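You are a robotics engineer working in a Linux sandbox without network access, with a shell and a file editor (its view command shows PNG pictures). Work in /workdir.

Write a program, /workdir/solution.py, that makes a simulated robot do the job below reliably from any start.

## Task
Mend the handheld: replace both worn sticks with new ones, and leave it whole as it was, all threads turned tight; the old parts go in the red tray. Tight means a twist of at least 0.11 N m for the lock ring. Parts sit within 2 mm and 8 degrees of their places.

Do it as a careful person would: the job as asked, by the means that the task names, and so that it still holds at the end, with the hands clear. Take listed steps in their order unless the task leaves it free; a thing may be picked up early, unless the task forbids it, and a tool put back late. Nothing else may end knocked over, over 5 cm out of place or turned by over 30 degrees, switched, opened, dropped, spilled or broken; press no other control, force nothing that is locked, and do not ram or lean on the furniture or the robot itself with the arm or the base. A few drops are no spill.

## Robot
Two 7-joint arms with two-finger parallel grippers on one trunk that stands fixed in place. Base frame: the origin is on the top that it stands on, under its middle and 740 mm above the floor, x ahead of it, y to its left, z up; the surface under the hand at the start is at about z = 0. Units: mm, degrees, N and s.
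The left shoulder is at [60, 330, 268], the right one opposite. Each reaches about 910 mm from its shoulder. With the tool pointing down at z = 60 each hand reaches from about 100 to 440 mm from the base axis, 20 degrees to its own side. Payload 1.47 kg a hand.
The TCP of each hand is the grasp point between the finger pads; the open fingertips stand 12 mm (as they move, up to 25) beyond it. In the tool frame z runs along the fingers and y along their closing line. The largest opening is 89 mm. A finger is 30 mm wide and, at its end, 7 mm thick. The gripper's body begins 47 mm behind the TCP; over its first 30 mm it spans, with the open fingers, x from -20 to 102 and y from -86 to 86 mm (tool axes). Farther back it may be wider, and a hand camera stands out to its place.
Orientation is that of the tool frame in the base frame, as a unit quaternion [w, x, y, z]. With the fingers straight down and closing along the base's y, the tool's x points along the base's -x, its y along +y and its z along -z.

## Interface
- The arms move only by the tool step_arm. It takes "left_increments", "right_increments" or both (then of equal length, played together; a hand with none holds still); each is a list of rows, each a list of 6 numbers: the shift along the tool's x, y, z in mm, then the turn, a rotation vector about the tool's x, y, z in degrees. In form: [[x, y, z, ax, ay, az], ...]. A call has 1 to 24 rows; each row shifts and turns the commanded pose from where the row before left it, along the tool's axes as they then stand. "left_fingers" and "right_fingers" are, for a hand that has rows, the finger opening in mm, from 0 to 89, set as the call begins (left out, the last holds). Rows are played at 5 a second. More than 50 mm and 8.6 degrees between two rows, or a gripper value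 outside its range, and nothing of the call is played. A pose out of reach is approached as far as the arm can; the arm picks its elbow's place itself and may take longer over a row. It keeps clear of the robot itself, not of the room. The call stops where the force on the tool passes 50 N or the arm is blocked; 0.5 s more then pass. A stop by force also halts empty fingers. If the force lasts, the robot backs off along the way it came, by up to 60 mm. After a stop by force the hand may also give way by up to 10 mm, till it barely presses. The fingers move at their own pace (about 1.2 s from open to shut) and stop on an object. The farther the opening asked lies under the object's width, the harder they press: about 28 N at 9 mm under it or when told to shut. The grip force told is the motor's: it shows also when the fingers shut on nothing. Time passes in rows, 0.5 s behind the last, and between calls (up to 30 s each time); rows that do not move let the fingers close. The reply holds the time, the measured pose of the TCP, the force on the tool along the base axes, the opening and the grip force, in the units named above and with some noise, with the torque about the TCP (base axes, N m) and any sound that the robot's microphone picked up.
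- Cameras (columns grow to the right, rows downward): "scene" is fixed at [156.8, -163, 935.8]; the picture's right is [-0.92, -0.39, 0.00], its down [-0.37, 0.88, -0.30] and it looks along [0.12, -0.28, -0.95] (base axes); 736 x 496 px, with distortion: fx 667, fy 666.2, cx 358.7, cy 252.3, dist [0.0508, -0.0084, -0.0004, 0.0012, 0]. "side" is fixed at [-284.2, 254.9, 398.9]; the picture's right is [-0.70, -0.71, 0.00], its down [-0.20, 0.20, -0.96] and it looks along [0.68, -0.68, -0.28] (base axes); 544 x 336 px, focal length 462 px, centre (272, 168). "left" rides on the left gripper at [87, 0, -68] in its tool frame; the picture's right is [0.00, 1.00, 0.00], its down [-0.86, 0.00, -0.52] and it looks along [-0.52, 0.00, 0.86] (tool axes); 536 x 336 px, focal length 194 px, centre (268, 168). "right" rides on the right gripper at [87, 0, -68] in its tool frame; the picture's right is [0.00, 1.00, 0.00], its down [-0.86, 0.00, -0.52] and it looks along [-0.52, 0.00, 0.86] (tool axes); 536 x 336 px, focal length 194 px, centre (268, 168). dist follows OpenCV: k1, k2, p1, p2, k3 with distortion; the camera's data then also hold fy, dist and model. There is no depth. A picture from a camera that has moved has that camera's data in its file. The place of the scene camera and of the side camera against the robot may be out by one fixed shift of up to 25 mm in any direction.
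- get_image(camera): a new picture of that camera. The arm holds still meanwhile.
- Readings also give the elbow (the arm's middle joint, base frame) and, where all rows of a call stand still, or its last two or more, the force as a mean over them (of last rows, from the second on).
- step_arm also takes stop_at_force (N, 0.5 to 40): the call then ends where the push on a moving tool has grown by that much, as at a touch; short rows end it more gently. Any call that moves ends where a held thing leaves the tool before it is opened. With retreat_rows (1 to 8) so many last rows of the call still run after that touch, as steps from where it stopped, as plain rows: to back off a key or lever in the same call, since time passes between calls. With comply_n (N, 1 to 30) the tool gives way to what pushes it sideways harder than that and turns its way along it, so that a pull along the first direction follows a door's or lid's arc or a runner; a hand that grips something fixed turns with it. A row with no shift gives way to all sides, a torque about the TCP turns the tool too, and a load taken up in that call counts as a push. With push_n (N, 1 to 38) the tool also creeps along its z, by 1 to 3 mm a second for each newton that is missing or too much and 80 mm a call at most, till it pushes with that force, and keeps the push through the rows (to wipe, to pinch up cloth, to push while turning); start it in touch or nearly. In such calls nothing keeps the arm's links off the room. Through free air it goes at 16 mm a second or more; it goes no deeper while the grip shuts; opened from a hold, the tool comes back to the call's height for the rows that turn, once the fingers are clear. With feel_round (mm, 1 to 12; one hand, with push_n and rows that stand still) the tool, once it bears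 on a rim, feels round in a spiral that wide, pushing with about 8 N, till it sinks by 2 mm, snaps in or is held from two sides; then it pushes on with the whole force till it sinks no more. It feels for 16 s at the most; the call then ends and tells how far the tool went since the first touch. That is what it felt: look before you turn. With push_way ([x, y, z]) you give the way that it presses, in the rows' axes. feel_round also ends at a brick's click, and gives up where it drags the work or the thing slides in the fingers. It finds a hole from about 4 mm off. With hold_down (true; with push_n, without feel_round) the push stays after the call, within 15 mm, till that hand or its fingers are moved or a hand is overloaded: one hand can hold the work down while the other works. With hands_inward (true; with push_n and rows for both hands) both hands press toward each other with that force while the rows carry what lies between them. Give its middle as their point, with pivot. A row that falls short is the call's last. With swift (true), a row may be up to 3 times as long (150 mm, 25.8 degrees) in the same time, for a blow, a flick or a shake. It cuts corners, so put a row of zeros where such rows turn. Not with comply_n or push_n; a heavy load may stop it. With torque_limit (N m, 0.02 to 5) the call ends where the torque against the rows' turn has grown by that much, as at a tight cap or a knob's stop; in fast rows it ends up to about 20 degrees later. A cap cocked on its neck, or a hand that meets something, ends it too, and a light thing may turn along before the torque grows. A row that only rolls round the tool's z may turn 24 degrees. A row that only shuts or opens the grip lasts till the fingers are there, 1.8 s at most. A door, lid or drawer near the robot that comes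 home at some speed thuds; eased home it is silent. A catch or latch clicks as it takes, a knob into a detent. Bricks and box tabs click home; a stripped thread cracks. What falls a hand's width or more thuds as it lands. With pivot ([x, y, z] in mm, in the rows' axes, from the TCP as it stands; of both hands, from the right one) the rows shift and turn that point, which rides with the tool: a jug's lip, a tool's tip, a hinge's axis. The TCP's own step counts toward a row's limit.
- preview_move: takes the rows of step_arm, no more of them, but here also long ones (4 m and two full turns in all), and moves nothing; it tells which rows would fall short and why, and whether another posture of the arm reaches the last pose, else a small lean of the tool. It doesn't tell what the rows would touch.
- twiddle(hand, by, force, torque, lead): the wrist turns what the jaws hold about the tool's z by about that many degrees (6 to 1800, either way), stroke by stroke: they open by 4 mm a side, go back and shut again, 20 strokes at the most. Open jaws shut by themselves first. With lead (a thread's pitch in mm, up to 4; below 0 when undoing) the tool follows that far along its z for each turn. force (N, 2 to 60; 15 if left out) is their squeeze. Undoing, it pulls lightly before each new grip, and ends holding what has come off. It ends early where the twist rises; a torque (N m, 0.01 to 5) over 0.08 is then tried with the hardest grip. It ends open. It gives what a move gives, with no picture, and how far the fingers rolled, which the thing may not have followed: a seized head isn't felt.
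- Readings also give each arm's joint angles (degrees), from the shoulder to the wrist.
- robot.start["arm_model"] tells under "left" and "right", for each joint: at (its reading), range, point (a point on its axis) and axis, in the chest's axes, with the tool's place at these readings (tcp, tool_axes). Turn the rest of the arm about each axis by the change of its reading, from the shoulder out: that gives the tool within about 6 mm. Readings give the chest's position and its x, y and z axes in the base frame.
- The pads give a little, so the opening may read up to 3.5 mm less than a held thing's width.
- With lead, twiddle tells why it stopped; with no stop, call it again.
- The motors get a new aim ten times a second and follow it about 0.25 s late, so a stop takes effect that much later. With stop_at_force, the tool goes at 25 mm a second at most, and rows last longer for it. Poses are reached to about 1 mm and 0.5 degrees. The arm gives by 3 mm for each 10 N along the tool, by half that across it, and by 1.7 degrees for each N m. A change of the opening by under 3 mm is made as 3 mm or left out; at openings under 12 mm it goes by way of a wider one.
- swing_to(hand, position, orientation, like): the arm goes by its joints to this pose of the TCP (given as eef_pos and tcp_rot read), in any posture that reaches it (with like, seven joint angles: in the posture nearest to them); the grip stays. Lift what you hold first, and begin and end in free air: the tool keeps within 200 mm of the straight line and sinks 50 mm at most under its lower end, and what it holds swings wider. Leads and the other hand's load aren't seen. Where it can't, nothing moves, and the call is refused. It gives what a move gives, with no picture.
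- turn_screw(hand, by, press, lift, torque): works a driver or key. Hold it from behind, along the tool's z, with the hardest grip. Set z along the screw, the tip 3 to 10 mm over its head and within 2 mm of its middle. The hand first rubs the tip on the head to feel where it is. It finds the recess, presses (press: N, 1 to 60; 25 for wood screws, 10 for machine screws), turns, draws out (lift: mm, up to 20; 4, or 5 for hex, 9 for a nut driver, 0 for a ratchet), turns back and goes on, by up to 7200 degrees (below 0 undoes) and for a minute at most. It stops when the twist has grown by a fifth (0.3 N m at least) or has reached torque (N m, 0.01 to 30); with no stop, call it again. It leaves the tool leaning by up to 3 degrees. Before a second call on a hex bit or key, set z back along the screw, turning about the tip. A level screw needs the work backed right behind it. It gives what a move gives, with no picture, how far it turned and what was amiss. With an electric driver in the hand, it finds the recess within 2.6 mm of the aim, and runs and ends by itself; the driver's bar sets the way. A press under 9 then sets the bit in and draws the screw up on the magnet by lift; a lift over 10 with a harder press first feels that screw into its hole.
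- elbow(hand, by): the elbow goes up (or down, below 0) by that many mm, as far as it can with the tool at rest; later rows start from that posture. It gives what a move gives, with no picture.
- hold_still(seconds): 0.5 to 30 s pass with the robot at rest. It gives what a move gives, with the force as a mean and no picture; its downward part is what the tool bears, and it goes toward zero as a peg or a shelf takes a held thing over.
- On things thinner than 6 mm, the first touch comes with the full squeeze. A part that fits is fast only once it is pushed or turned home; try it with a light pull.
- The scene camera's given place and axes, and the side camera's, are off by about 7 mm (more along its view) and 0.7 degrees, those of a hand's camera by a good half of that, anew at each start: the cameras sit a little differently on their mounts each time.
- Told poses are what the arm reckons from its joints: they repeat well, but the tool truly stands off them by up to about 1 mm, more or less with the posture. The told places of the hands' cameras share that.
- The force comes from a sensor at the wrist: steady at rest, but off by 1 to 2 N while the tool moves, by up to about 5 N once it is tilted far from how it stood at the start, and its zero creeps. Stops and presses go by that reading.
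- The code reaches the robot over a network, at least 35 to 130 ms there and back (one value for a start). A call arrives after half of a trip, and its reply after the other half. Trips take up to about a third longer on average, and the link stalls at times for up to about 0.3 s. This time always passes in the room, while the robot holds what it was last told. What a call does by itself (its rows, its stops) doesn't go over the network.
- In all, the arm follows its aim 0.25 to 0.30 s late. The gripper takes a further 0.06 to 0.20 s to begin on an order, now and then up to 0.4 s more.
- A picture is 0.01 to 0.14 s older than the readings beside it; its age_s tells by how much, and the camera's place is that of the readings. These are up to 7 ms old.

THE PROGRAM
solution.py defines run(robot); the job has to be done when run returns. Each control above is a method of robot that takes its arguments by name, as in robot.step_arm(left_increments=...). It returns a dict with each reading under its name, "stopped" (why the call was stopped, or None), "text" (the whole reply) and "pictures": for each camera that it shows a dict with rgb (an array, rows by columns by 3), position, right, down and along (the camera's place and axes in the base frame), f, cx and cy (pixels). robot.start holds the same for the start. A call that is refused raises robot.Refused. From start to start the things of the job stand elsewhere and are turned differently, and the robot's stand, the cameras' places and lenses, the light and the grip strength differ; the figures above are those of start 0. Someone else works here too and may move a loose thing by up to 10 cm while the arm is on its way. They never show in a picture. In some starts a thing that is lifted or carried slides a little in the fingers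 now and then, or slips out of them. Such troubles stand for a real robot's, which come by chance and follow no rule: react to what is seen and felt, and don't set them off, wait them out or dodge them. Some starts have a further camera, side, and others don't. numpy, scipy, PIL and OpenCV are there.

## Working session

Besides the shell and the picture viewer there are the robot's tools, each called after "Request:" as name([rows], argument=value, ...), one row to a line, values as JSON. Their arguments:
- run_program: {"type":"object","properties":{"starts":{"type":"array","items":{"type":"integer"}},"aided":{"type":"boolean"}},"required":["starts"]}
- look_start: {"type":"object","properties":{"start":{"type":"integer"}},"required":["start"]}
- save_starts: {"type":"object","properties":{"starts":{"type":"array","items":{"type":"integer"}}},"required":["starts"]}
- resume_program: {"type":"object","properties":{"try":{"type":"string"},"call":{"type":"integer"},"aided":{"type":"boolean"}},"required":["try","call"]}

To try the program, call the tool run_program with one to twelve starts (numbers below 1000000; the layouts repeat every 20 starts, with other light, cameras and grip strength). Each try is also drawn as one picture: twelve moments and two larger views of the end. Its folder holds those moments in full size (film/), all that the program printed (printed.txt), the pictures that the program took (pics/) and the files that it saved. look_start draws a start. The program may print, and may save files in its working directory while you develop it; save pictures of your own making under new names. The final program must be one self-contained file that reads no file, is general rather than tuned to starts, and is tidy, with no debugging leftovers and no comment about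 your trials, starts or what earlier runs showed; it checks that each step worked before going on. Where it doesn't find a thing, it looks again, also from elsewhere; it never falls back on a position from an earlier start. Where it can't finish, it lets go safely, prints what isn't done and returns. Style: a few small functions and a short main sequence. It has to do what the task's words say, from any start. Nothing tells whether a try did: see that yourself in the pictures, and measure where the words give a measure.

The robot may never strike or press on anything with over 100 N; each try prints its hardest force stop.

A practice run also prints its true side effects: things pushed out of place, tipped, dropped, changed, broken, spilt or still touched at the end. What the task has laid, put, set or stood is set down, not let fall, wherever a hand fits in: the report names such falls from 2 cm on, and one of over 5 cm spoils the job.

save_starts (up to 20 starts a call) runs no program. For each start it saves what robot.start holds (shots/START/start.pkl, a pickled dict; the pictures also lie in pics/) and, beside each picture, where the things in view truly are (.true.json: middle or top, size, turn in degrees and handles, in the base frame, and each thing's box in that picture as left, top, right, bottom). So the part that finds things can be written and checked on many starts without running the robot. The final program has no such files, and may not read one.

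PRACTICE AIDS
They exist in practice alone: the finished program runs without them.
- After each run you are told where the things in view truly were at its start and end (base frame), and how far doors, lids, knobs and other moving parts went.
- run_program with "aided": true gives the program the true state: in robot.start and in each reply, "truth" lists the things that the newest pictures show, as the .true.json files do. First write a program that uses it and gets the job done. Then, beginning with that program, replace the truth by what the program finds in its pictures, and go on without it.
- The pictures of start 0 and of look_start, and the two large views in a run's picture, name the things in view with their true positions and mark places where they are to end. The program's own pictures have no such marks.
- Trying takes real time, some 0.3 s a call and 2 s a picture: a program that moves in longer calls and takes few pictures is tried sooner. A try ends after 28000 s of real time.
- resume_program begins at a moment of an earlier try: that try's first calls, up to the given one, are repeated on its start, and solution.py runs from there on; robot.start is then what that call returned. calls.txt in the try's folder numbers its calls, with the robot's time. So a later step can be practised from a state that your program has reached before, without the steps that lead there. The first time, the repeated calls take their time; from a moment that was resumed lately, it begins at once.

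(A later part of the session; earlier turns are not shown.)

```bash
cd /workdir; cat dev/main.py
```

```text
"""Replaces both sticks of the handheld, working with the right hand and the camera on it.

Lengths are in mm and angles in degrees. A part's place is the middle of its top face.
"""
from collections import namedtuple
from itertools import chain, combinations

import cv2
import numpy as np
from scipy.optimize import least_squares
from scipy.spatial.transform import Rotation as Rot

SHOULDER = np.array([60.0, -330.0])
NEAREST = 131  # to the shoulder's axis, for the hand
WORK_POSTURE = np.array([110.0, 35.0, -122.0, 138.0, -148.0, -68.0, -30.0])
HAND_BALLS = np.array([[0, 0, -140, 55], [0, 60, -55, 35], [0, -60, -55, 35],
                       [87, 0, -68, 30], [0, 25, 5, 25], [0, -25, 5, 25]], float)
LOOKOUTS = ((70, 20, -175), (20, 110, -110), (20, -60, -90), (50, 0, 0))  # x, y from the work, yaw
HOVER, LOWEST = 85, 22
STILL = [[0] * 6] * 3

SOCKET_GAP = 168
COLLAR_TOP, RING_TIGHT, RING_PARKED, CAP_SEATED, CAP_IN_TRAY, LYING = 32, 38, 11, 50.5, 40.5, 22
CAP_OFFSET = np.array([-0.5, 1.3])  # from the stick's axis, with its flat toward +x
PITCH = 1.5
RING_LOOSE, RING_GRIP = 52, 30  # openings between strokes and during them
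TIGHT = 0.22  # N m, twice what is asked


class Setback(Exception):
    """A step did not work out."""


# ---------------------------------------------------------------- geometry

def direction(vector):
    return np.degrees(np.arctan2(vector[1], vector[0]))


def turned(vector, angle):
    return Rot.from_euler('z', angle, degrees=True).apply([*vector, 0])[:2]


def apart(a, b):
    return np.hypot(a[0] - b[0], a[1] - b[1])


def pointing_down(yaw):
    return Rot.from_euler('z', yaw, degrees=True).as_matrix() @ np.diag([-1.0, 1.0, -1.0])


def outward(xy):
    """The yaw that puts the camera on the far side of the hand, where the arm has most room."""
    return direction(xy[:2] - SHOULDER) - 180


def grid(centre, half, step):
    ticks = np.arange(-half, half + step / 2, step)
    return np.dstack(np.meshgrid(ticks, ticks, indexing='ij')) + centre[:2]


# ---------------------------------------------------------------- seeing

def lightness(rgb):
    return np.log(np.maximum(rgb @ np.float32([0.3, 0.3, 0.4]), 0) + 15)


def blueness(rgb):
    return (rgb[..., 2] - rgb[..., 0]) / 50


def red(rgb):
    return rgb[..., 0] > 1.9 * rgb[..., 1] + 10


def green(rgb):
    return (rgb[..., 1] > 1.15 * rgb[..., 0] + 5) & (rgb[..., 1] > rgb[..., 2])


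# edges: (radius, sign of the shade's step outward); least: lowest score that counts as seen;
# widths: what the grip may read when it holds the part; depth: height of the TCP over the top
# face when gripped; carry: its height when carrying
Kind = namedtuple('Kind', 'name shade edges least opening widths depth carry')
RING = Kind('lock ring', lightness, ((21.7, -1), (11.3, 1)), 0.42, 56, (38, 48), 16.5, 86)
STICK = Kind('new stick', blueness, ((9.2, -1),), 0.6, 36, (13, 23), 14.5, 100)
WORN = Kind('worn stick', None, None, None, 56, (8, 45), 8, 96)
COLLAR = Kind('socket', lightness, ((18.7, -1), (14.8, 1)), 0.36, 56, None, None, None)


class View:
    """A picture of the hand's camera; mount holds the shift and turn of its true seat."""

    def __init__(self, picture, mount):
        self.rgb, self.mount = picture['rgb'].astype(np.float32), mount
        self.told_place = np.array(picture['position'], float)
        self.told_axes = np.array([picture['right'], picture['down'], picture['along']], float)
        self.focal, self.middle = picture['f'], np.array([picture['cx'], picture['cy']]) - 0.5

    @property
    def eye(self):
        return self.told_place + self.mount[:3] @ self.told_axes

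    def pixel(self, points):
        axes = Rot.from_rotvec(self.mount[3:], degrees=True).as_matrix() @ self.told_axes
        local = (points - self.eye) @ axes.T
        return self.middle + self.focal * local[..., :2] / np.maximum(local[..., 2:], 1)

    def sample(self, xy, z):
        """The colours seen at a 2-D array of points on the level z."""
        where = self.pixel(np.dstack([xy, np.full(xy.shape[:2], z)])).astype(np.float32)
        return cv2.remap(self.rgb, where, None, cv2.INTER_CUBIC)


def circles(view, kind, centre, reach):
    """Scores and places of the likeliest parts of a kind on centre's level, best first."""
    xy = grid(centre, reach + 26, 1)
    slope = np.dstack(np.gradient(cv2.GaussianBlur(kind.shade(view.sample(xy, centre[2])), (0, 0), 0.7)))
    slope /= np.linalg.norm(slope, axis=-1, keepdims=True) + 0.04
    around = grid(np.zeros(2), 24, 1)
    far = np.linalg.norm(around, axis=-1, keepdims=True) + 1e-6
    bands = [(np.exp(-(far - radius) ** 2), sign) for radius, sign in kind.edges]
    kernel = np.mean([sign * band / band.sum() for band, sign in bands], 0) * around / far
    score = sum(cv2.filter2D(slope[..., i], -1, kernel[..., i]) for i in (0, 1))[26:-26, 26:-26]
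    peaks = (score > kind.least) & (score == cv2.dilate(score, np.ones((21, 21))))
    found = [(value, np.r_[place, centre[2]]) for value, place in zip(score[peaks], xy[26:-26, 26:-26][peaks])]
    return sorted(found, key=lambda hit: -hit[0])


def fit_edges(view, kind, place):
    """Moves a part's place until its round edges fit the picture."""
    angles = np.linspace(0, 2 * np.pi, 72, endpoint=False)
    rays, along = np.c_[np.cos(angles), np.sin(angles)], np.arange(-2, 2.01, 0.2)
    fit = np.r_[place[:2], [radius for radius, _ in kind.edges]]
    for _ in range(3):
        rows, offsets, weights = [], [], []
        for i, (_, sign) in enumerate(kind.edges):
            profile = kind.shade(view.sample(fit[:2] + rays[:, None] * (fit[2 + i] + along)[:, None], place[2]))
            rise = np.maximum(sign * np.gradient(profile, 0.2, axis=1), 0) ** 3 * np.exp(-(along / 1.6) ** 2) + 1e-9
            rows.append(np.c_[rays, np.tile(np.eye(len(kind.edges))[i], (len(rays), 1))])
            offsets.append(rise @ along / rise.sum(1))
            weights.append(np.minimum(np.cbrt(rise.max(1)) / 0.15, 1))
        rows, offsets, weights = map(np.concatenate, (rows, offsets, weights))
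        fit += least_squares(lambda x: weights * (rows @ x - offsets), 0 * fit, loss='soft_l1', f_scale=0.2).x
    return np.r_[fit[:2], place[2]]


def spot(view, kind, guess, reach):
    """The place of a part near a guess, at its level or a little off it; or None."""
    for rise in (0, 7, -7):
        if found := circles(view, kind, guess + [0, 0, rise], reach):
            return fit_edges(view, kind, found[0][1])


Tray = namedtuple('Tray', 'middle angle whole bare view')


def see_tray(view, colour, around):
    """The largest patch of a tray's colour, with the direction of its long side; or None."""
    xy = grid(around, 260, 1)
    mask = cv2.morphologyEx(colour(view.sample(xy, 14)).astype(np.uint8), cv2.MORPH_OPEN, np.ones((3, 3)))
    outlines = cv2.findContours(mask.T.copy(), cv2.RETR_EXTERNAL, cv2.CHAIN_APPROX_SIMPLE)[0]
    outline = max(outlines, key=cv2.contourArea, default=None)
    if outline is None or cv2.contourArea(outline) < 1500:
        return None
    middle, size, angle = cv2.minAreaRect(outline)
    whole = 108 < max(size) < 132 and 64 < min(size) < 90
    return Tray(xy[0, 0] + middle, angle + 90 * (size[0] < size[1]), whole, int(mask.sum()), view)


# ---------------------------------------------------------------- the hand

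class Hand:
    """One gripper, moved in the base frame with its fingers pointing down."""

    def __init__(self, robot, side):
        self.robot, self.side = robot, side
        self.mount, self.load, self.source = np.zeros(6), None, None
        self.read(robot.start, anew=True)

    def read(self, reply, anew):
        self.place = np.array(reply[self.side + '_eef_pos'], float)
        self.joints = np.array(reply[self.side + '_joint angles'])
        self.width, self.stopped = reply[self.side + '_grip_width'], reply['stopped']
        self.force, self.twist = reply[self.side + '_ft_force'][2], reply[self.side + '_ft_torque'][2]
        if anew or self.stopped:
            self.aim = self.place
            self.axes = Rot.from_quat(np.roll(reply[self.side + '_tcp_rot'], -1)).as_matrix()

    @property
    def yaw(self):
        return (direction(-self.axes[:, 0]) - 60) % 360 - 300

    def holds(self, kind):
        return kind.widths[0] < self.width < kind.widths[1]

    def step(self, rows, fingers=None, **options):
        rows = np.array(rows, float)
        rows[:, :3] = np.diff(rows[:, :3].cumsum(0).round(1), axis=0, prepend=0)  # shifts count in tenths
        if fingers is not None:
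            options[self.side + '_fingers'] = fingers
        reply = self.robot.step_arm(**{self.side + '_increments': rows.tolist()}, **options)
        for row in rows:
            self.aim = self.aim + self.axes @ row[:3]
            self.axes = self.axes @ Rot.from_rotvec(row[3:], degrees=True).as_matrix()
        short = 'out of reach' in reply['text']
        self.read(reply, anew=short or 'push_n' in options)
        if self.load and (not self.holds(self.load) or 'left the tool' in (self.stopped or '')):
            lost, self.load = self.load, None
            raise Setback(f'the {lost.name} is not in the fingers')
        if short or self.stopped and 'asked' not in self.stopped:
            raise Setback(self.stopped or 'a pose is out of reach')

    def go(self, xy, z, yaw=None, lean=0, pace=30, **options):
        """Moves straight, but round the shoulder; lean tips the camera's side up."""
        goal, yaw = np.r_[xy[:2], z], self.yaw if yaw is None else yaw
        tilts = Rot.from_matrix(pointing_down(self.yaw).T @ self.axes).as_rotvec(degrees=True), [0, lean, 0]
        turn = np.hypot(yaw - self.yaw, np.linalg.norm(tilts[0] - tilts[1]))
        count = int(np.ceil(max(np.linalg.norm(goal - self.aim) / pace, turn / 8, 1)))
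        points = np.linspace(self.aim, goal, count + 1)
        spokes = points[:, :2] - SHOULDER
        radii = np.linalg.norm(spokes, axis=1, keepdims=True)
        points[:, :2] = SHOULDER + spokes * np.maximum(min(NEAREST + 15, *radii[[0, -1]]) / radii, 1)
        frames = [pointing_down(angle) @ Rot.from_rotvec(tilt, degrees=True).as_matrix()
                  for angle, tilt in zip(np.linspace(self.yaw, yaw, count + 1), np.linspace(*tilts, count + 1))]
        rows = [[*(a.T @ (q - p)), *Rot.from_matrix(a.T @ b).as_rotvec(degrees=True)]
                for p, q, a, b in zip(points, points[1:], frames, frames[1:])]
        for first in range(0, count, 24):
            self.step(rows[first:first + 24], **options)
            if self.stopped:
                break

    def lift(self, z, **options):
        self.go(self.aim, z, **options)

    def touch(self, xy, z):
        """Goes gently down toward z and tells the height at which it stopped."""
        self.go(xy, z, pace=2.5, stop_at_force=2.5)
        return self.place[2]

    def roll(self, angle, pace, sink=0, **options):
        count = max(int(np.ceil(abs(angle) / pace)), 1)
        self.step(STILL[:1] + [[0, 0, sink / count, 0, 0, angle / count]] * count, **options)

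    def release(self):
        self.load = None
        self.step(STILL[:1], min(self.width + 18, RING.opening))

    def grasp(self, kind):
        self.load, self.source = kind, (self.aim, self.yaw)
        self.step(STILL[:1], kind.widths[0] - 8)

    def look(self):
        return View(self.robot.get_image(camera=self.side)['pictures'][self.side], self.mount)


# ---------------------------------------------------------------- getting the arms into place

def forward(start, angles):
    """Joint points, TCP and tool axes of the right arm for each row of joint angles."""
    model, points = start['arm_model']['right'], []
    turn, shift = np.tile(np.eye(3), (len(angles), 1, 1)), np.tile(start['chest position'], (len(angles), 1))
    for i, (point, axis) in enumerate(zip(np.array(model['point']), np.array(model['axis']))):
        points.append(turn @ point + shift)
        turn = turn @ Rot.from_rotvec(np.outer(angles[:, i] - model['at'][i], axis), degrees=True).as_matrix()
        shift = points[-1] - turn @ point
    return np.stack(points, 1), turn @ model['tcp'] + shift, turn @ np.array(model['tool_axes']).T


def off_segment(points, a, b):
    share = np.clip(((points - a) * (b - a)).sum(-1) / ((b - a) ** 2).sum(-1), 0, 1)
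    return np.linalg.norm(points - a - share[..., None] * (b - a), axis=-1)


def over_boards(x, z):
    """How far a point is above the boards that lean at the back of the bench."""
    return np.maximum(z - 270, 0.81 * (355 - x) + 0.59 * z)


def clearances(start, angles):
    """Gaps from balls along the arm to the walls, the bench, the boards and the robot itself."""
    joints, tcp, axes = forward(start, angles)
    shoulder, elbow, wrist = joints[:, 1:2], joints[:, 3:4], joints[:, 4:5]
    hand = tcp[:, None] + HAND_BALLS[:, :3] @ axes.transpose(0, 2, 1)
    balls = np.concatenate([elbow, (elbow + wrist) / 2, wrist, hand], 1)
    radii = np.r_[135, 110, 100, HAND_BALLS[:, 3]]
    x, y, z = balls.transpose(2, 0, 1)
    mast = off_segment(balls, np.array([20.0, 0, 0]), np.array([-120.0, 0, 900])) - 15
    room = np.stack([y + 495, 120 - y, 645 - x, z - 90, over_boards(x, z), mast], 1) - radii
    own = np.min([off_segment(hand, shoulder, joints[:, 2:3]), off_segment(hand, shoulder, shoulder * [1, 1, 0]),
                  np.linalg.norm(hand - shoulder, axis=-1) - 20], 0)
    return np.hstack([room.reshape(len(angles), -1), own - 70 - radii[3:]])


def plan_postures(start, angles, random):
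    """Postures that lead from these joint angles to the work posture, clear of the room."""
    low, high = np.array(start['arm_model']['right']['range']).T
    least = np.minimum(clearances(start, angles[None])[0] - 3, 15)

    def cost(postures):
        path = np.concatenate([np.linspace(a, b, 12) for a, b in zip(postures, postures[1:])])
        lack = np.maximum(least - clearances(start, path), 0).max(1)
        return lack.sum() + 10 * lack.max() + 0.02 * np.linalg.norm(np.diff(postures, axis=0), axis=1).sum()

    best = np.linspace(angles, WORK_POSTURE, 5)
    lowest = cost(best)
    for _ in range(1500):
        trial = best.copy()
        change = random.normal(0, random.choice([4, 15, 40]), (3, 7)) * (random.random((3, 7)) < 0.3)
        trial[1:-1] = np.clip(trial[1:-1] + change, low + 10, high - 10)
        if (value := cost(trial)) < lowest:
            best, lowest = trial, value
    return best[1:]


def unfold(robot, hand):
    """Moves the left hand aside and brings the right arm to a posture that reaches all the work."""
    left = Hand(robot, 'left')
    left.go(left.aim - [30, 0, 0], 350)
    left.go([330, 300], 350)
    hand.release()
    random = np.random.default_rng(0)
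    for _ in range(5):
        if over_boards(*hand.aim[::2]) < 60:
            hand.lift(335)
        postures = plan_postures(robot.start, hand.joints, random)
        try:
            for posture, _, tcp, axes in zip(postures, *forward(robot.start, postures)):
< truncated lines 329-389 >
... bench.middle[0] < 180 and -465 < p[1] < bench.middle[1] + 225
            and apart(p, SHOULDER) > NEAREST]


def calibrate(hand, view, rings):
    """Works out the camera's true seat from pictures of one ring, and with it both rings' places."""
    seen = [(view, i, view.pixel(fit_edges(view, RING, ring))) for i, ring in enumerate(rings)]
    rings = np.array(rings)

    def misfit(values):
        hand.mount[:], rings[:, :2] = values[:6], values[6:].reshape(2, 2)
        errors = [view.pixel(rings[i]) - pixel for view, i, pixel in seen]
        return np.r_[np.concatenate(errors) / 0.5, hand.mount / [3, 3, 7, 0.5, 0.5, 0.5]]

    for yaw, z, shift in ((60, 140, 0), (45, HOVER, 0), (0, HOVER, 50), (-45, HOVER, 0), (0, HOVER, 0)):
        hand.go(rings[0, :2] + [shift / 2, -shift], z, outward(rings[0]) + yaw)
        view = hand.look()
        place = spot(view, RING, rings[0], 25)
        if place is not None:
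            seen.append((view, 0, view.pixel(place)))
            misfit(least_squares(misfit, np.r_[hand.mount, rings[:, :2].ravel()], loss='soft_l1').x)
    return rings if len(seen) >= 6 else None


def survey(hand):
    """Finds the handheld by its two lock rings."""
    middle = hand.aim[:2] - LOOKOUTS[-1][:2]
    for view in lookouts(hand, middle):
        found = [place for _, place in circles(view, RING, np.r_[middle, RING_TIGHT], 240)]
        pairs = [pair for pair in combinations(found, 2) if abs(apart(*pair) - SOCKET_GAP) < 15]
        rings = calibrate(hand, view, sorted(pairs[0], key=lambda ring: -ring[1])) if pairs else None
        if rings is not None:
            return Bench(rings)
    raise Setback('the handheld was not found')


def find_ring(hand, bench, side):
    """Looks where the ring was, then all round."""
    views = lookouts(hand, bench.middle)
    others = (place for view in views for place in sightings(view, bench, RING, (RING_PARKED, 25, RING_TIGHT, 55))[:4])
    for guess in chain([bench.rings[side]], others):
        if apart(guess, bench.rings[1 - side]) > 25 and (ring := locate(hand, RING, guess)) is not None:
            bench.rings[side] = ring
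            return ring
    raise Setback('a lock ring was not found')


def find_tray(hand, bench, colour):
    for view in lookouts(hand, bench.middle):
        tray = see_tray(view, colour, bench.middle + [100, 0])
        if tray and tray.whole:
            return tray
    raise Setback(f'the {colour.__name__} tray was not found')


def find_new_stick(hand, bench):
    """The place of a standing new stick, and the direction of its flat, which faces along the tray's width."""
    for view in lookouts(hand, bench.middle):
        tray = see_tray(view, green, bench.middle + [100, 0])
        flat = bench.key + ((tray.angle - bench.key) % 180 - 90 if tray else 0)
        for guess in sightings(view, bench, STICK, (CAP_IN_TRAY,))[:4]:
            if min(apart(guess, socket) for socket in bench.sockets) > 30:
                cap = locate(hand, STICK, guess)
                if cap is not None and abs(cap[2] - CAP_IN_TRAY) < 7:
                    return cap, flat
    raise Setback('no standing new stick was found')


def newcomer(before, now, bench, side):
    """The place of a thing, away from this side's socket, that one of two like views shows; or None."""
    xy = grid(bench.middle + [80, 0], 220, 2)
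    tops = np.where(bench.covers(xy), CAP_SEATED, LYING)
    old, new = (np.log(cv2.blur(np.abs(view.sample(xy, tops - 10)), (2, 2)) + 15) for view in (before, now))
    changed = np.abs(new - old - np.median(new - old, (0, 1))).max(-1) > 0.25
    changed &= np.linalg.norm(xy - bench.sockets[side], axis=-1) > 25
    share = cv2.GaussianBlur(changed.astype(np.float32), (0, 0), 6)
    return np.dstack([xy, tops]).reshape(-1, 3)[share.argmax()] if share.max() > 0.25 else None


def parking_spot(hand, bench, side):
    """A free place on the bench beside the handheld's left end."""
    hand.go(bench.sockets[0] + [30, 40], RING.carry, outward(bench.sockets[0]) + 50)
    wish = bench.middle + turned([-22, 174], bench.key)
    xy = grid(wish, 200, 2)
    rgb = hand.look().sample(xy, 8)
    ahead, left = np.moveaxis((xy - bench.middle) @ np.c_[turned([1, 0], bench.key), turned([0, 1], bench.key)], -1, 0)
    taken = cv2.medianBlur((red(rgb) | green(rgb) | (blueness(rgb) > 0.5)).astype(np.uint8), 3) > 0
    taken |= bench.covers(xy, 18)
    taken |= np.linalg.norm(xy - bench.rings[1 - side][:2], axis=-1) < 22
    room = 2 * cv2.distanceTransform((~taken).astype(np.uint8), cv2.DIST_L2, 5)
    worth = np.minimum(room, 44) - 0.08 * np.linalg.norm(xy - wish, axis=-1)
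    worth[(left > 188) | (left < 140) | (ahead > 120) | (ahead < -70) | (np.linalg.norm(xy, axis=-1) < 165)] = 0
    return xy.reshape(-1, 2)[worth.argmax()]


def place_in_tray(hand, tray):
    """Looks at the red tray from close by and picks its emptier end."""
    middle = tray.middle
    for swivel in (30, 0, 45, -20):
        hand.go(middle - [40, 0], WORN.carry, outward(middle) + swivel)
        view = hand.look()
        tray = see_tray(view, red, middle)
        middle = tray.middle if tray else middle
        if tray and tray.whole:
            ends = [middle + turned([shift, 0], tray.angle) for shift in (-25, 25)]
            return max(ends, key=lambda end: red(view.sample(grid(end, 14, 1), 6)).mean())
    raise Setback('the red tray is not where it was')


# ---------------------------------------------------------------- handling parts

def ring_yaws(xy, other):
    """Yaws for gripping a ring on the bench; those that put a finger on the other ring come last."""
    def crowded(yaw):
        ahead, aside = np.abs(turned(other[:2] - xy[:2], -yaw))
        return np.hypot(max(ahead - 15, 0), max(aside - 37, 0)) < 27
    return sorted(outward(xy) + np.array([0, -25, 25, -50, 50, -75, 90]), key=crowded)


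def reach_round(hand, kind, place, yaws):
    """Lowers the open fingers round a part, at the first yaw at which nothing is in their way."""
    z, above = place[2] + kind.depth, max(HOVER, place[2] + 35)
    for yaw in yaws:
        hand.go(place, above, yaw, fingers=kind.opening)
        hand.lift(z + 18)
        if hand.touch(place, z) < z + 3:
            return
        hand.lift(above)
    raise Setback(f'the fingers do not fit round the {kind.name}')


def pick(hand, kind, place, yaws):
    reach_round(hand, kind, place, yaws)
    hand.grasp(kind)
    hand.lift(max(kind.carry, hand.aim[2] + 20), pace=10)


def set_down(hand, xy, z):
    """Lowers the held part until it rests, with the TCP near z, and lets go."""
    hand.lift(z + 20)
    if hand.touch(xy, LOWEST) > z + 9 and hand.touch(xy, LOWEST) > z + 9:
        raise Setback(f'something is in the way of the {hand.load.name}')
    hand.release()
    hand.lift(HOVER)


def feel_in(hand, xy, rim, spacing):
    """Tries xy, then places round it, until the held part sinks past the TCP height rim."""
    offsets = [turned([lap * spacing, 0], angle) for lap in (1, 2) for angle in np.arange(0, 360, 60 / lap)]
    z = rim + 2
    for offset in [np.zeros(2)] + offsets:
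        hand.go(xy + offset, z + 5)
        z = hand.touch(xy + offset, rim - 22)
        if z < rim - 5:
            return
    raise Setback(f'the {hand.load.name} does not go in')


def let_go(hand):
    """Puts back whatever is held and lifts the hand clear."""
    if hand.load:
        kind, (place, yaw) = hand.load, hand.source
        if apart(hand.aim, place) > 3:
            hand.lift(kind.carry)
            hand.go(place, kind.carry, yaw)
        hand.touch(place, min(place[2], hand.aim[2]) - 3)
    if hand.width < RING_LOOSE:
        hand.release()
    hand.lift(max(HOVER, hand.aim[2]))


def comes_free(hand, idle, cap):
    """Draws the held ring up a little, centring it under the cap; if the handheld hangs on it, puts it back."""
    start = hand.aim
    hand.go(cap, start[2] + 5)
    hand.step(STILL)
    if hand.force > idle - 1.4:
        return True
    hand.go(start, start[2])
    return False


def unscrew(hand, ring, cap):
    """Turns a ring off its thread, stroke by stroke, and lifts it over the stick's cap."""
    first, loose = outward(ring) - 45, ring[2] > RING_TIGHT + 1.7
    reach_round(hand, RING, np.r_[ring[:2], RING_TIGHT], [first + 60 * loose])
    hand.step(STILL)
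    idle = hand.force
    if loose:  # at the thread's very start it jams, unless it is turned in first
        hand.roll(60, 9, fingers=RING_GRIP, torque_limit=0.1)
    for stroke in range(8 * loose, 18):  # the short first stroke makes the thread end within a stroke
        hand.roll(-90 if stroke else -30, 15, -PITCH / 4, fingers=RING_GRIP)
        if stroke >= 8:
            hand.grasp(RING)
            if comes_free(hand, idle, cap):
                return hand.lift(RING.carry, pace=6)
            hand.load = None
        hand.roll(hand.yaw - first, 22.5, hand.place[2] - RING_TIGHT - RING.depth, fingers=RING_LOOSE)
    raise Setback('a lock ring does not come off')


def screw_on(hand, socket):
    """Turns a ring that rests on its thread until the twist is reached; tells how far it went."""
    first, total, snug = outward(socket) + 45, 0, False
    for stroke in range(14):
        hand.step(STILL[:1], RING_LOOSE)
        hand.go(socket, RING_TIGHT + 18)
        hand.roll(-30 * round((first - hand.yaw) / 30), 22.5)
        before = hand.yaw
        if snug:
            hand.step(STILL[:1], RING_GRIP)
            while hand.twist < TIGHT and before - hand.yaw < 60:
                hand.step([[0, 0, 0, 0, 0, 1.5]] + STILL)
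            if hand.twist >= TIGHT:
                return total + before - hand.yaw
        else:
            push = {'push_n': 2} if stroke == 0 else {}
            hand.roll(90, 15 if 0 < stroke < 6 else 9, PITCH / 4, fingers=RING_GRIP, torque_limit=0.1, **push)
        snug = hand.stopped or hand.twist > 0.07
        total += before - hand.yaw
    raise Setback('a lock ring does not get tight')


def wiggle(hand, swivel):
    """Presses lightly on the held stick while it circles and swivels, so that its key drops in."""
    phase = np.linspace(0, 2 * np.pi, 23)
    radius = 1.5 * np.sin(phase / 2)
    path = np.c_[radius * np.cos(3 * phase), radius * np.sin(3 * phase), np.zeros((23, 3)), swivel * np.sin(phase)]
    hand.step(np.r_[np.diff(path, axis=0), STILL[:2]], push_n=3)


# ---------------------------------------------------------------- the steps of the job

def take_off_ring(hand, bench, side):
    """Ends with the ring lying flat on the bench, whether it was on its thread or has fallen."""
    for _ in range(3):
        ring = find_ring(hand, bench, side)
        if ring[2] < RING_PARKED + 2.5:
            return ring
        if apart(ring, bench.sockets[side]) < 6 and ring[2] < RING_TIGHT + 9:
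            if ring[2] < RING_TIGHT + 1.7:
                bench.sockets[side] = ring[:2]
            unscrew(hand, ring, bench.cap(side))
        else:
            pick(hand, RING, ring, ring_yaws(ring, bench.rings[1 - side]))
        xy = parking_spot(hand, bench, side)
        hand.go(xy, RING.carry, ring_yaws(xy, bench.rings[1 - side])[0])
        bench.rings[side] = np.r_[xy, RING_PARKED]
        set_down(hand, xy, RING_PARKED + RING.depth + 2)
    raise Setback('a lock ring does not lie flat')


def find_socket(hand, bench, side):
    collar = locate(hand, COLLAR, np.r_[bench.sockets[side], COLLAR_TOP])
    if collar is None or abs(collar[2] - COLLAR_TOP) > 4:
        raise Setback('the open socket was not seen')
    bench.sockets[side] = collar[:2]
    return collar[:2]


def bin_worn_stick(hand, bench, side):
    """Ends when the worn stick covers a part of the red tray, whether it was in its socket or has fallen."""
    for _ in range(3):
        tray = find_tray(hand, bench, red)
        before = bench.tray_before.setdefault(side, tray)
        if tray.bare < before.bare - 450:
            return
        place = newcomer(before.view, tray.view, bench, side)
        if place is None:
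            find_socket(hand, bench, side)
            place = bench.cap(side)
        pick(hand, WORN, place, outward(place) + np.array([45, -45, 0]))
        xy = place_in_tray(hand, tray)
        hand.go(xy, WORN.carry)
        set_down(hand, xy, CAP_IN_TRAY + WORN.depth)
    raise Setback('the worn stick is not seen in the red tray')


def fit_new_stick(hand, bench, side):
    socket = find_socket(hand, bench, side)
    seat, yaw = bench.cap(side), outward(socket) + 35
    if spot(hand.look(), STICK, seat, 10) is None:
        cap, flat = find_new_stick(hand, bench)
        pick(hand, STICK, cap, [yaw + flat - bench.key])
        hand.go(seat, STICK.carry, yaw)
        feel_in(hand, seat[:2], 82.5, 1.2)
        hand.release()
        hand.lift(HOVER)
    for swivel in (5, 10, 20, None):
        cap = locate(hand, STICK, seat)
        if cap is not None and cap[2] < CAP_SEATED + 2.3:
            return
        if cap is None or swivel is None:
            raise Setback('a new stick is not seated')
        reach_round(hand, STICK, cap, [yaw])
        hand.grasp(STICK)
        wiggle(hand, swivel)
        hand.release()
        hand.lift(HOVER)


def fit_ring(hand, bench, side):
    socket = find_socket(hand, bench, side) if bench.rings[side][2] < 20 else bench.sockets[side]
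    ring = take_off_ring(hand, bench, side)
    pick(hand, RING, np.r_[ring[:2], RING_PARKED], ring_yaws(ring, bench.rings[1 - side]))
    hand.go(socket, RING.carry, outward(socket) + 45)
    bench.rings[side] = np.r_[socket, RING_TIGHT]
    feel_in(hand, socket + turned(CAP_OFFSET, bench.key) / 3, 72, 1.5)
    hand.load = None
    total = screw_on(hand, socket)
    hand.release()
    hand.lift(HOVER)
    if total < 540 or find_ring(hand, bench, side)[2] > RING_TIGHT + 2:
        raise Setback('a lock ring went tight before it was down')


def persist(step, hand, bench, side):
    """Does a step, beginning it afresh after a setback."""
    for attempt in range(5):
        try:
            if attempt:
                let_go(hand)
            return step(hand, bench, side)
        except Setback as setback:
            print(f'{step.__name__}: {setback}')
    raise Setback(f'{step.__name__} failed')


def run(robot):
    hand = Hand(robot, 'right')
    steps = [(step, side) for step in (take_off_ring, bin_worn_stick, fit_new_stick, fit_ring) for side in (0, 1)]
    try:
        unfold(robot, hand)
        bench = survey(hand)
        while steps:
            persist(steps[0][0], hand, bench, steps[0][1])
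            steps.pop(0)
        print('Both sticks are replaced and both lock rings are tight.')
    except (Setback, robot.Refused) as trouble:
        print(f'Stopped: {trouble}. Not done:', ', '.join(f'{step.__name__} ({("left", "right")[side]})' for step, side in steps))
    try:
        let_go(hand)
        hand.lift(max(hand.aim[2], 160))
    except (Setback, robot.Refused) as trouble:
        print(f'The hand could not be lifted clear: {trouble}')
```

```bash
cd /workdir; cat runs/038_start1171/log.txt | cut -c1-250; cat dev/exp7.py; cat dev/wrap.py; ls runs/038_start1171 runs/038_start1171/film
```

```text
5.8 [ 549.7 -330.5  285.4] [ 101.9  -25.3  -88.3  103.8  -25.9   78.2 -160.4] [136.8, -439.9, 533.8] None
6.8 [ 549.3 -330.6  334.9] [ 102.9  -24.2  -86.9   96.   -24.2   85.7 -161.6] [137.0, -433.0, 536.0] None
8.6 [563.4 -85.8 420.3] [ 110.3   -2.3  -72.7   96.4  -33.2   66.7 -141.9] [106.2, -309.1, 560.9] None
10.1 [582.8 -41.1 513.1] [ 132.3   27.1 -105.7  106.3  -53.7   36.3 -103.4] [16.1, -207.0, 535.0] None
12.3 [ 496.1 -118.6  282.2] [ 121.8   34.9 -117.3  125.9 -118.2  -34.1  -57.3] [21.8, -180.0, 522.2] None
  13.4 #000 .!! stopped (right hand): the force on the tool passed its limit at 50 N (the readings are from after the stop); the commanded pose is now the measured one [] | p=[ 472.2 -152.7  261.7] yaw=28 w=55.9 fz=0.3 tq=0.02 | 
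13.4 [ 472.2 -152.7  261.7] [ 118.4   36.3 -117.8  126.8 -123.7  -41.3  -52.1] [28.1, -171.8, 519.0] stopped (right hand): the force on the tool passed its limit at 50 N (the readings are from after the stop); the commanded pose is now the measured o
15.0 [ 472.  -152.3  261.5] [  65.3   46.6  -79.9   81.6 -134.4  -88.5  -40.4] [198.0, -152.9, 463.0] None
  15.0 #000 unfold  -> None | p=[ 472.  -152.3  261.5] yaw=28 w=58.9 fz=0.0 tq=0.0 | 

def run(robot):
    hand = Hand(robot, 'right')
    rd = Hand.read
    def read(self, reply, anew):
        rd(self, reply, anew)
        if self.side == 'right': _out(reply['t'], self.place, self.joints, reply['right_elbow'], reply['stopped'])
    Hand.read = read
    unfold(robot, hand)


# ======================= DEV ONLY
import pickle, functools
np.set_printoptions(precision=1, suppress=True, linewidth=250)
_P = print
def _out(*a):
    with open('log.txt', 'a') as f: _P(*a, file=f)
def print(*a):
    _out(*a); _P(*a)
_S = dict(n=0, hand=None, fn=[], r={})
_read, _look = Hand.read, Hand.look
def _rd(self, reply, anew):
    _read(self, reply, anew)
    if self.side == 'right': _S['hand'], _S['r'] = self, reply
    if _S['fn'] and _S['fn'][-1] == 'screw_on' and self.width < 48: _S.setdefault('tw', []).append(f"{self.yaw:.0f}:{self.twist}{'S' if self.stopped else ''}")
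    elif _S.get('tw') and 'screw_on' not in _S['fn']: _out('twists', ' '.join(_S.pop('tw')))
    snd = [l for l in reply['text'].split('\n') if 'sound' in l.lower() or 'reach' in l]
    if snd or (self.stopped and 'asked' not in self.stopped): _log(f'!! {self.stopped} {snd}')
Hand.read = _rd
def _lk(self):
    r = self.robot.get_image(camera='right'); _S['n'] += 1; _S['r'] = dict(r, t=_S['r']['t'])
    pickle.dump(dict(pic=r['pictures']['right'], p=self.place, R=self.axes, w=self.width, truth=r.get('truth'), mount=self.mount.copy()), open(f"{_S['n']:03d}_{_S['fn'][-1] if _S['fn'] else 'x'}.pkl", 'wb'))
    return View(r['pictures']['right'], self.mount)
Hand.look = _lk
def _near(p):
    out = []
    for x in _S['r'].get('truth') or []:
        if 'centre' in x and x['name'] in ('lock ring', 'new stick', 'worn stick') and apart(x['centre'], p) < 25:
            out.append(f"{x['name'][:4]}{np.array(x['centre']) - [p[0], p[1], 0]}y{x['yaw']:.0f}t{x['tilt']}")
    return ' '.join(out)
def _log(msg, p=None):
    h = _S['hand']
    _out(f"{_S['r'].get('t'):6.1f} #{_S['n']:03d} {'.' * len(_S['fn'])}{msg} | p={h.place} yaw={h.yaw:.0f} w={h.width} fz={h.force} tq={h.twist} | {_near(h.place if p is None else p)}")
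def _traced(f, name):
    @functools.wraps(f)
    def g(*a, **k):
        _S['fn'].append(name)
        try: r = f(*a, **k)
        except Exception as e:
            _S['fn'].pop(); _log(f'{name} RAISED {e!r}'); raise
        _S['fn'].pop()
        kind = next((x.name[:4] for x in a if isinstance(x, Kind)), '')
        _log(f"{name} {kind} -> {r[:4] if isinstance(r, Tray) else r if not isinstance(r, Bench) else (r.sockets, r.key, a[0].mount)}", r if name == 'locate' and r is not None else None)
        return r
    return g
for _n in 'newcomer unfold survey locate find_tray find_new_stick parking_spot place_in_tray pick set_down let_go comes_free unscrew screw_on wiggle take_off_ring bin_worn_stick fit_new_stick fit_ring'.split():
    globals()[_n] = _traced(globals()[_n], _n)
Hand.touch = _traced(Hand.touch, 'touch')
_run = run
def run(robot):
    try: _run(robot)
    except Exception:
        import traceback; print('CRASH', traceback.format_exc())
runs/038_start1171:
calls.txt
film
film.png
log.txt
pics
printed.txt
solution.py

runs/038_start1171/film:
00_0s.png
01_0s.png
02_6s.png
03_6s.png
04_6s.png
05_6s.png
06_12s.png
07_12s.png
08_12s.png
09_12s.png
10_15s.png
11_15s.png
```

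```bash
cd /workdir; sed -n 322,395p dev/main.py; cat runs/038_start1171/calls.txt | cut -c1-250; cat runs/038_start1171/printed.txt
```

```text
    for _ in range(5):
        if over_boards(*hand.aim[::2]) < 60:
            hand.lift(335)
        postures = plan_postures(robot.start, hand.joints, random)
        try:
            for posture, _, tcp, axes in zip(postures, *forward(robot.start, postures)):
                reply = robot.swing_to(hand='right', position=tcp.tolist(), like=posture.tolist(),
                                       orientation=np.roll(Rot.from_matrix(axes).as_quat(), 1).tolist())
                hand.read(reply, anew=True)
                if hand.stopped:
                    break
        except robot.Refused:
            continue
        if np.abs(hand.joints - WORK_POSTURE).max() < 45:
            return hand.lift(hand.aim[2])
    raise Setback('the right arm did not reach its work posture')


# ---------------------------------------------------------------- finding things

class Bench:
    """The sockets, the direction of their keys, and where each lock ring was seen last."""

    def __init__(self, rings):
        self.rings = sorted(rings, key=lambda ring: -ring[1])
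        self.sockets = [ring[:2] for ring in self.rings]
        self.middle = np.mean(self.sockets, 0)
        self.key = direction(self.sockets[0] - self.sockets[1]) - 90
        self.tray_before = {}

    def covers(self, xy, margin=0):
        """Whether points lie on the handheld or within a margin of it."""
        ahead, left = ((xy - self.middle) @ turned(axis, self.key) for axis in np.eye(2))
        return (np.abs(ahead + 12) < 45 + margin) & (np.abs(left) < 113 + margin)

    def cap(self, side):
        return np.r_[self.sockets[side] + turned(CAP_OFFSET, self.key), CAP_SEATED]


def lookouts(hand, middle):
    """Pictures of the whole work from above, from one side after another."""
    hand.lift(max(hand.aim[2], 120))
    for x, y, yaw in LOOKOUTS[::-1] if hand.yaw > -30 else LOOKOUTS:
        hand.go(middle + [x, y], 200, yaw, fingers=RING.opening)
        yield hand.look()


def locate(hand, kind, guess):
    """Hovers over a part and crosses the sight lines of two pictures; None if it isn't there."""
    place, across, sums = guess, np.zeros((3, 3)), np.zeros(3)
    for yaw in sorted(outward(guess) + np.array([-45, 45]), key=lambda yaw: abs(yaw - hand.yaw)):
        hand.go(place, max(HOVER, guess[2] + 35), yaw, fingers=kind.opening)
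        view = hand.look()
        place = spot(view, kind, place, 15)
        if place is None:
            return None
        line = (place - view.eye) / np.linalg.norm(place - view.eye)
        across += np.eye(3) - np.outer(line, line)
        sums += view.eye - line * (line @ view.eye)
    return np.linalg.solve(across, sums)


def sightings(view, bench, kind, levels):
    """Likely places of parts of a kind on and around the handheld, best first."""
    hits = [hit for z in levels for hit in circles(view, kind, np.r_[bench.middle, z], 240)]
    places = [place for _, place in sorted(hits, key=lambda hit: -hit[0])]
    return [p for p in places if -130 < p[0] - bench.middle[0] < 180 and -465 < p[1] < bench.middle[1] + 225
            and apart(p, SHOULDER) > NEAREST]


def calibrate(hand, view, rings):
    """Works out the camera's true seat from pictures of one ring, and with it both rings' places."""
    seen = [(view, i, view.pixel(fit_edges(view, RING, ring))) for i, ring in enumerate(rings)]
    rings = np.array(rings)
1 1.2 s step_arm
2 4.4 s step_arm
3 5.8 s step_arm
4 6.8 s step_arm
5 8.6 s swing_to
6 10.1 s swing_to
7 12.3 s swing_to
8 13.4 s swing_to
9 15.0 s step_arm
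```

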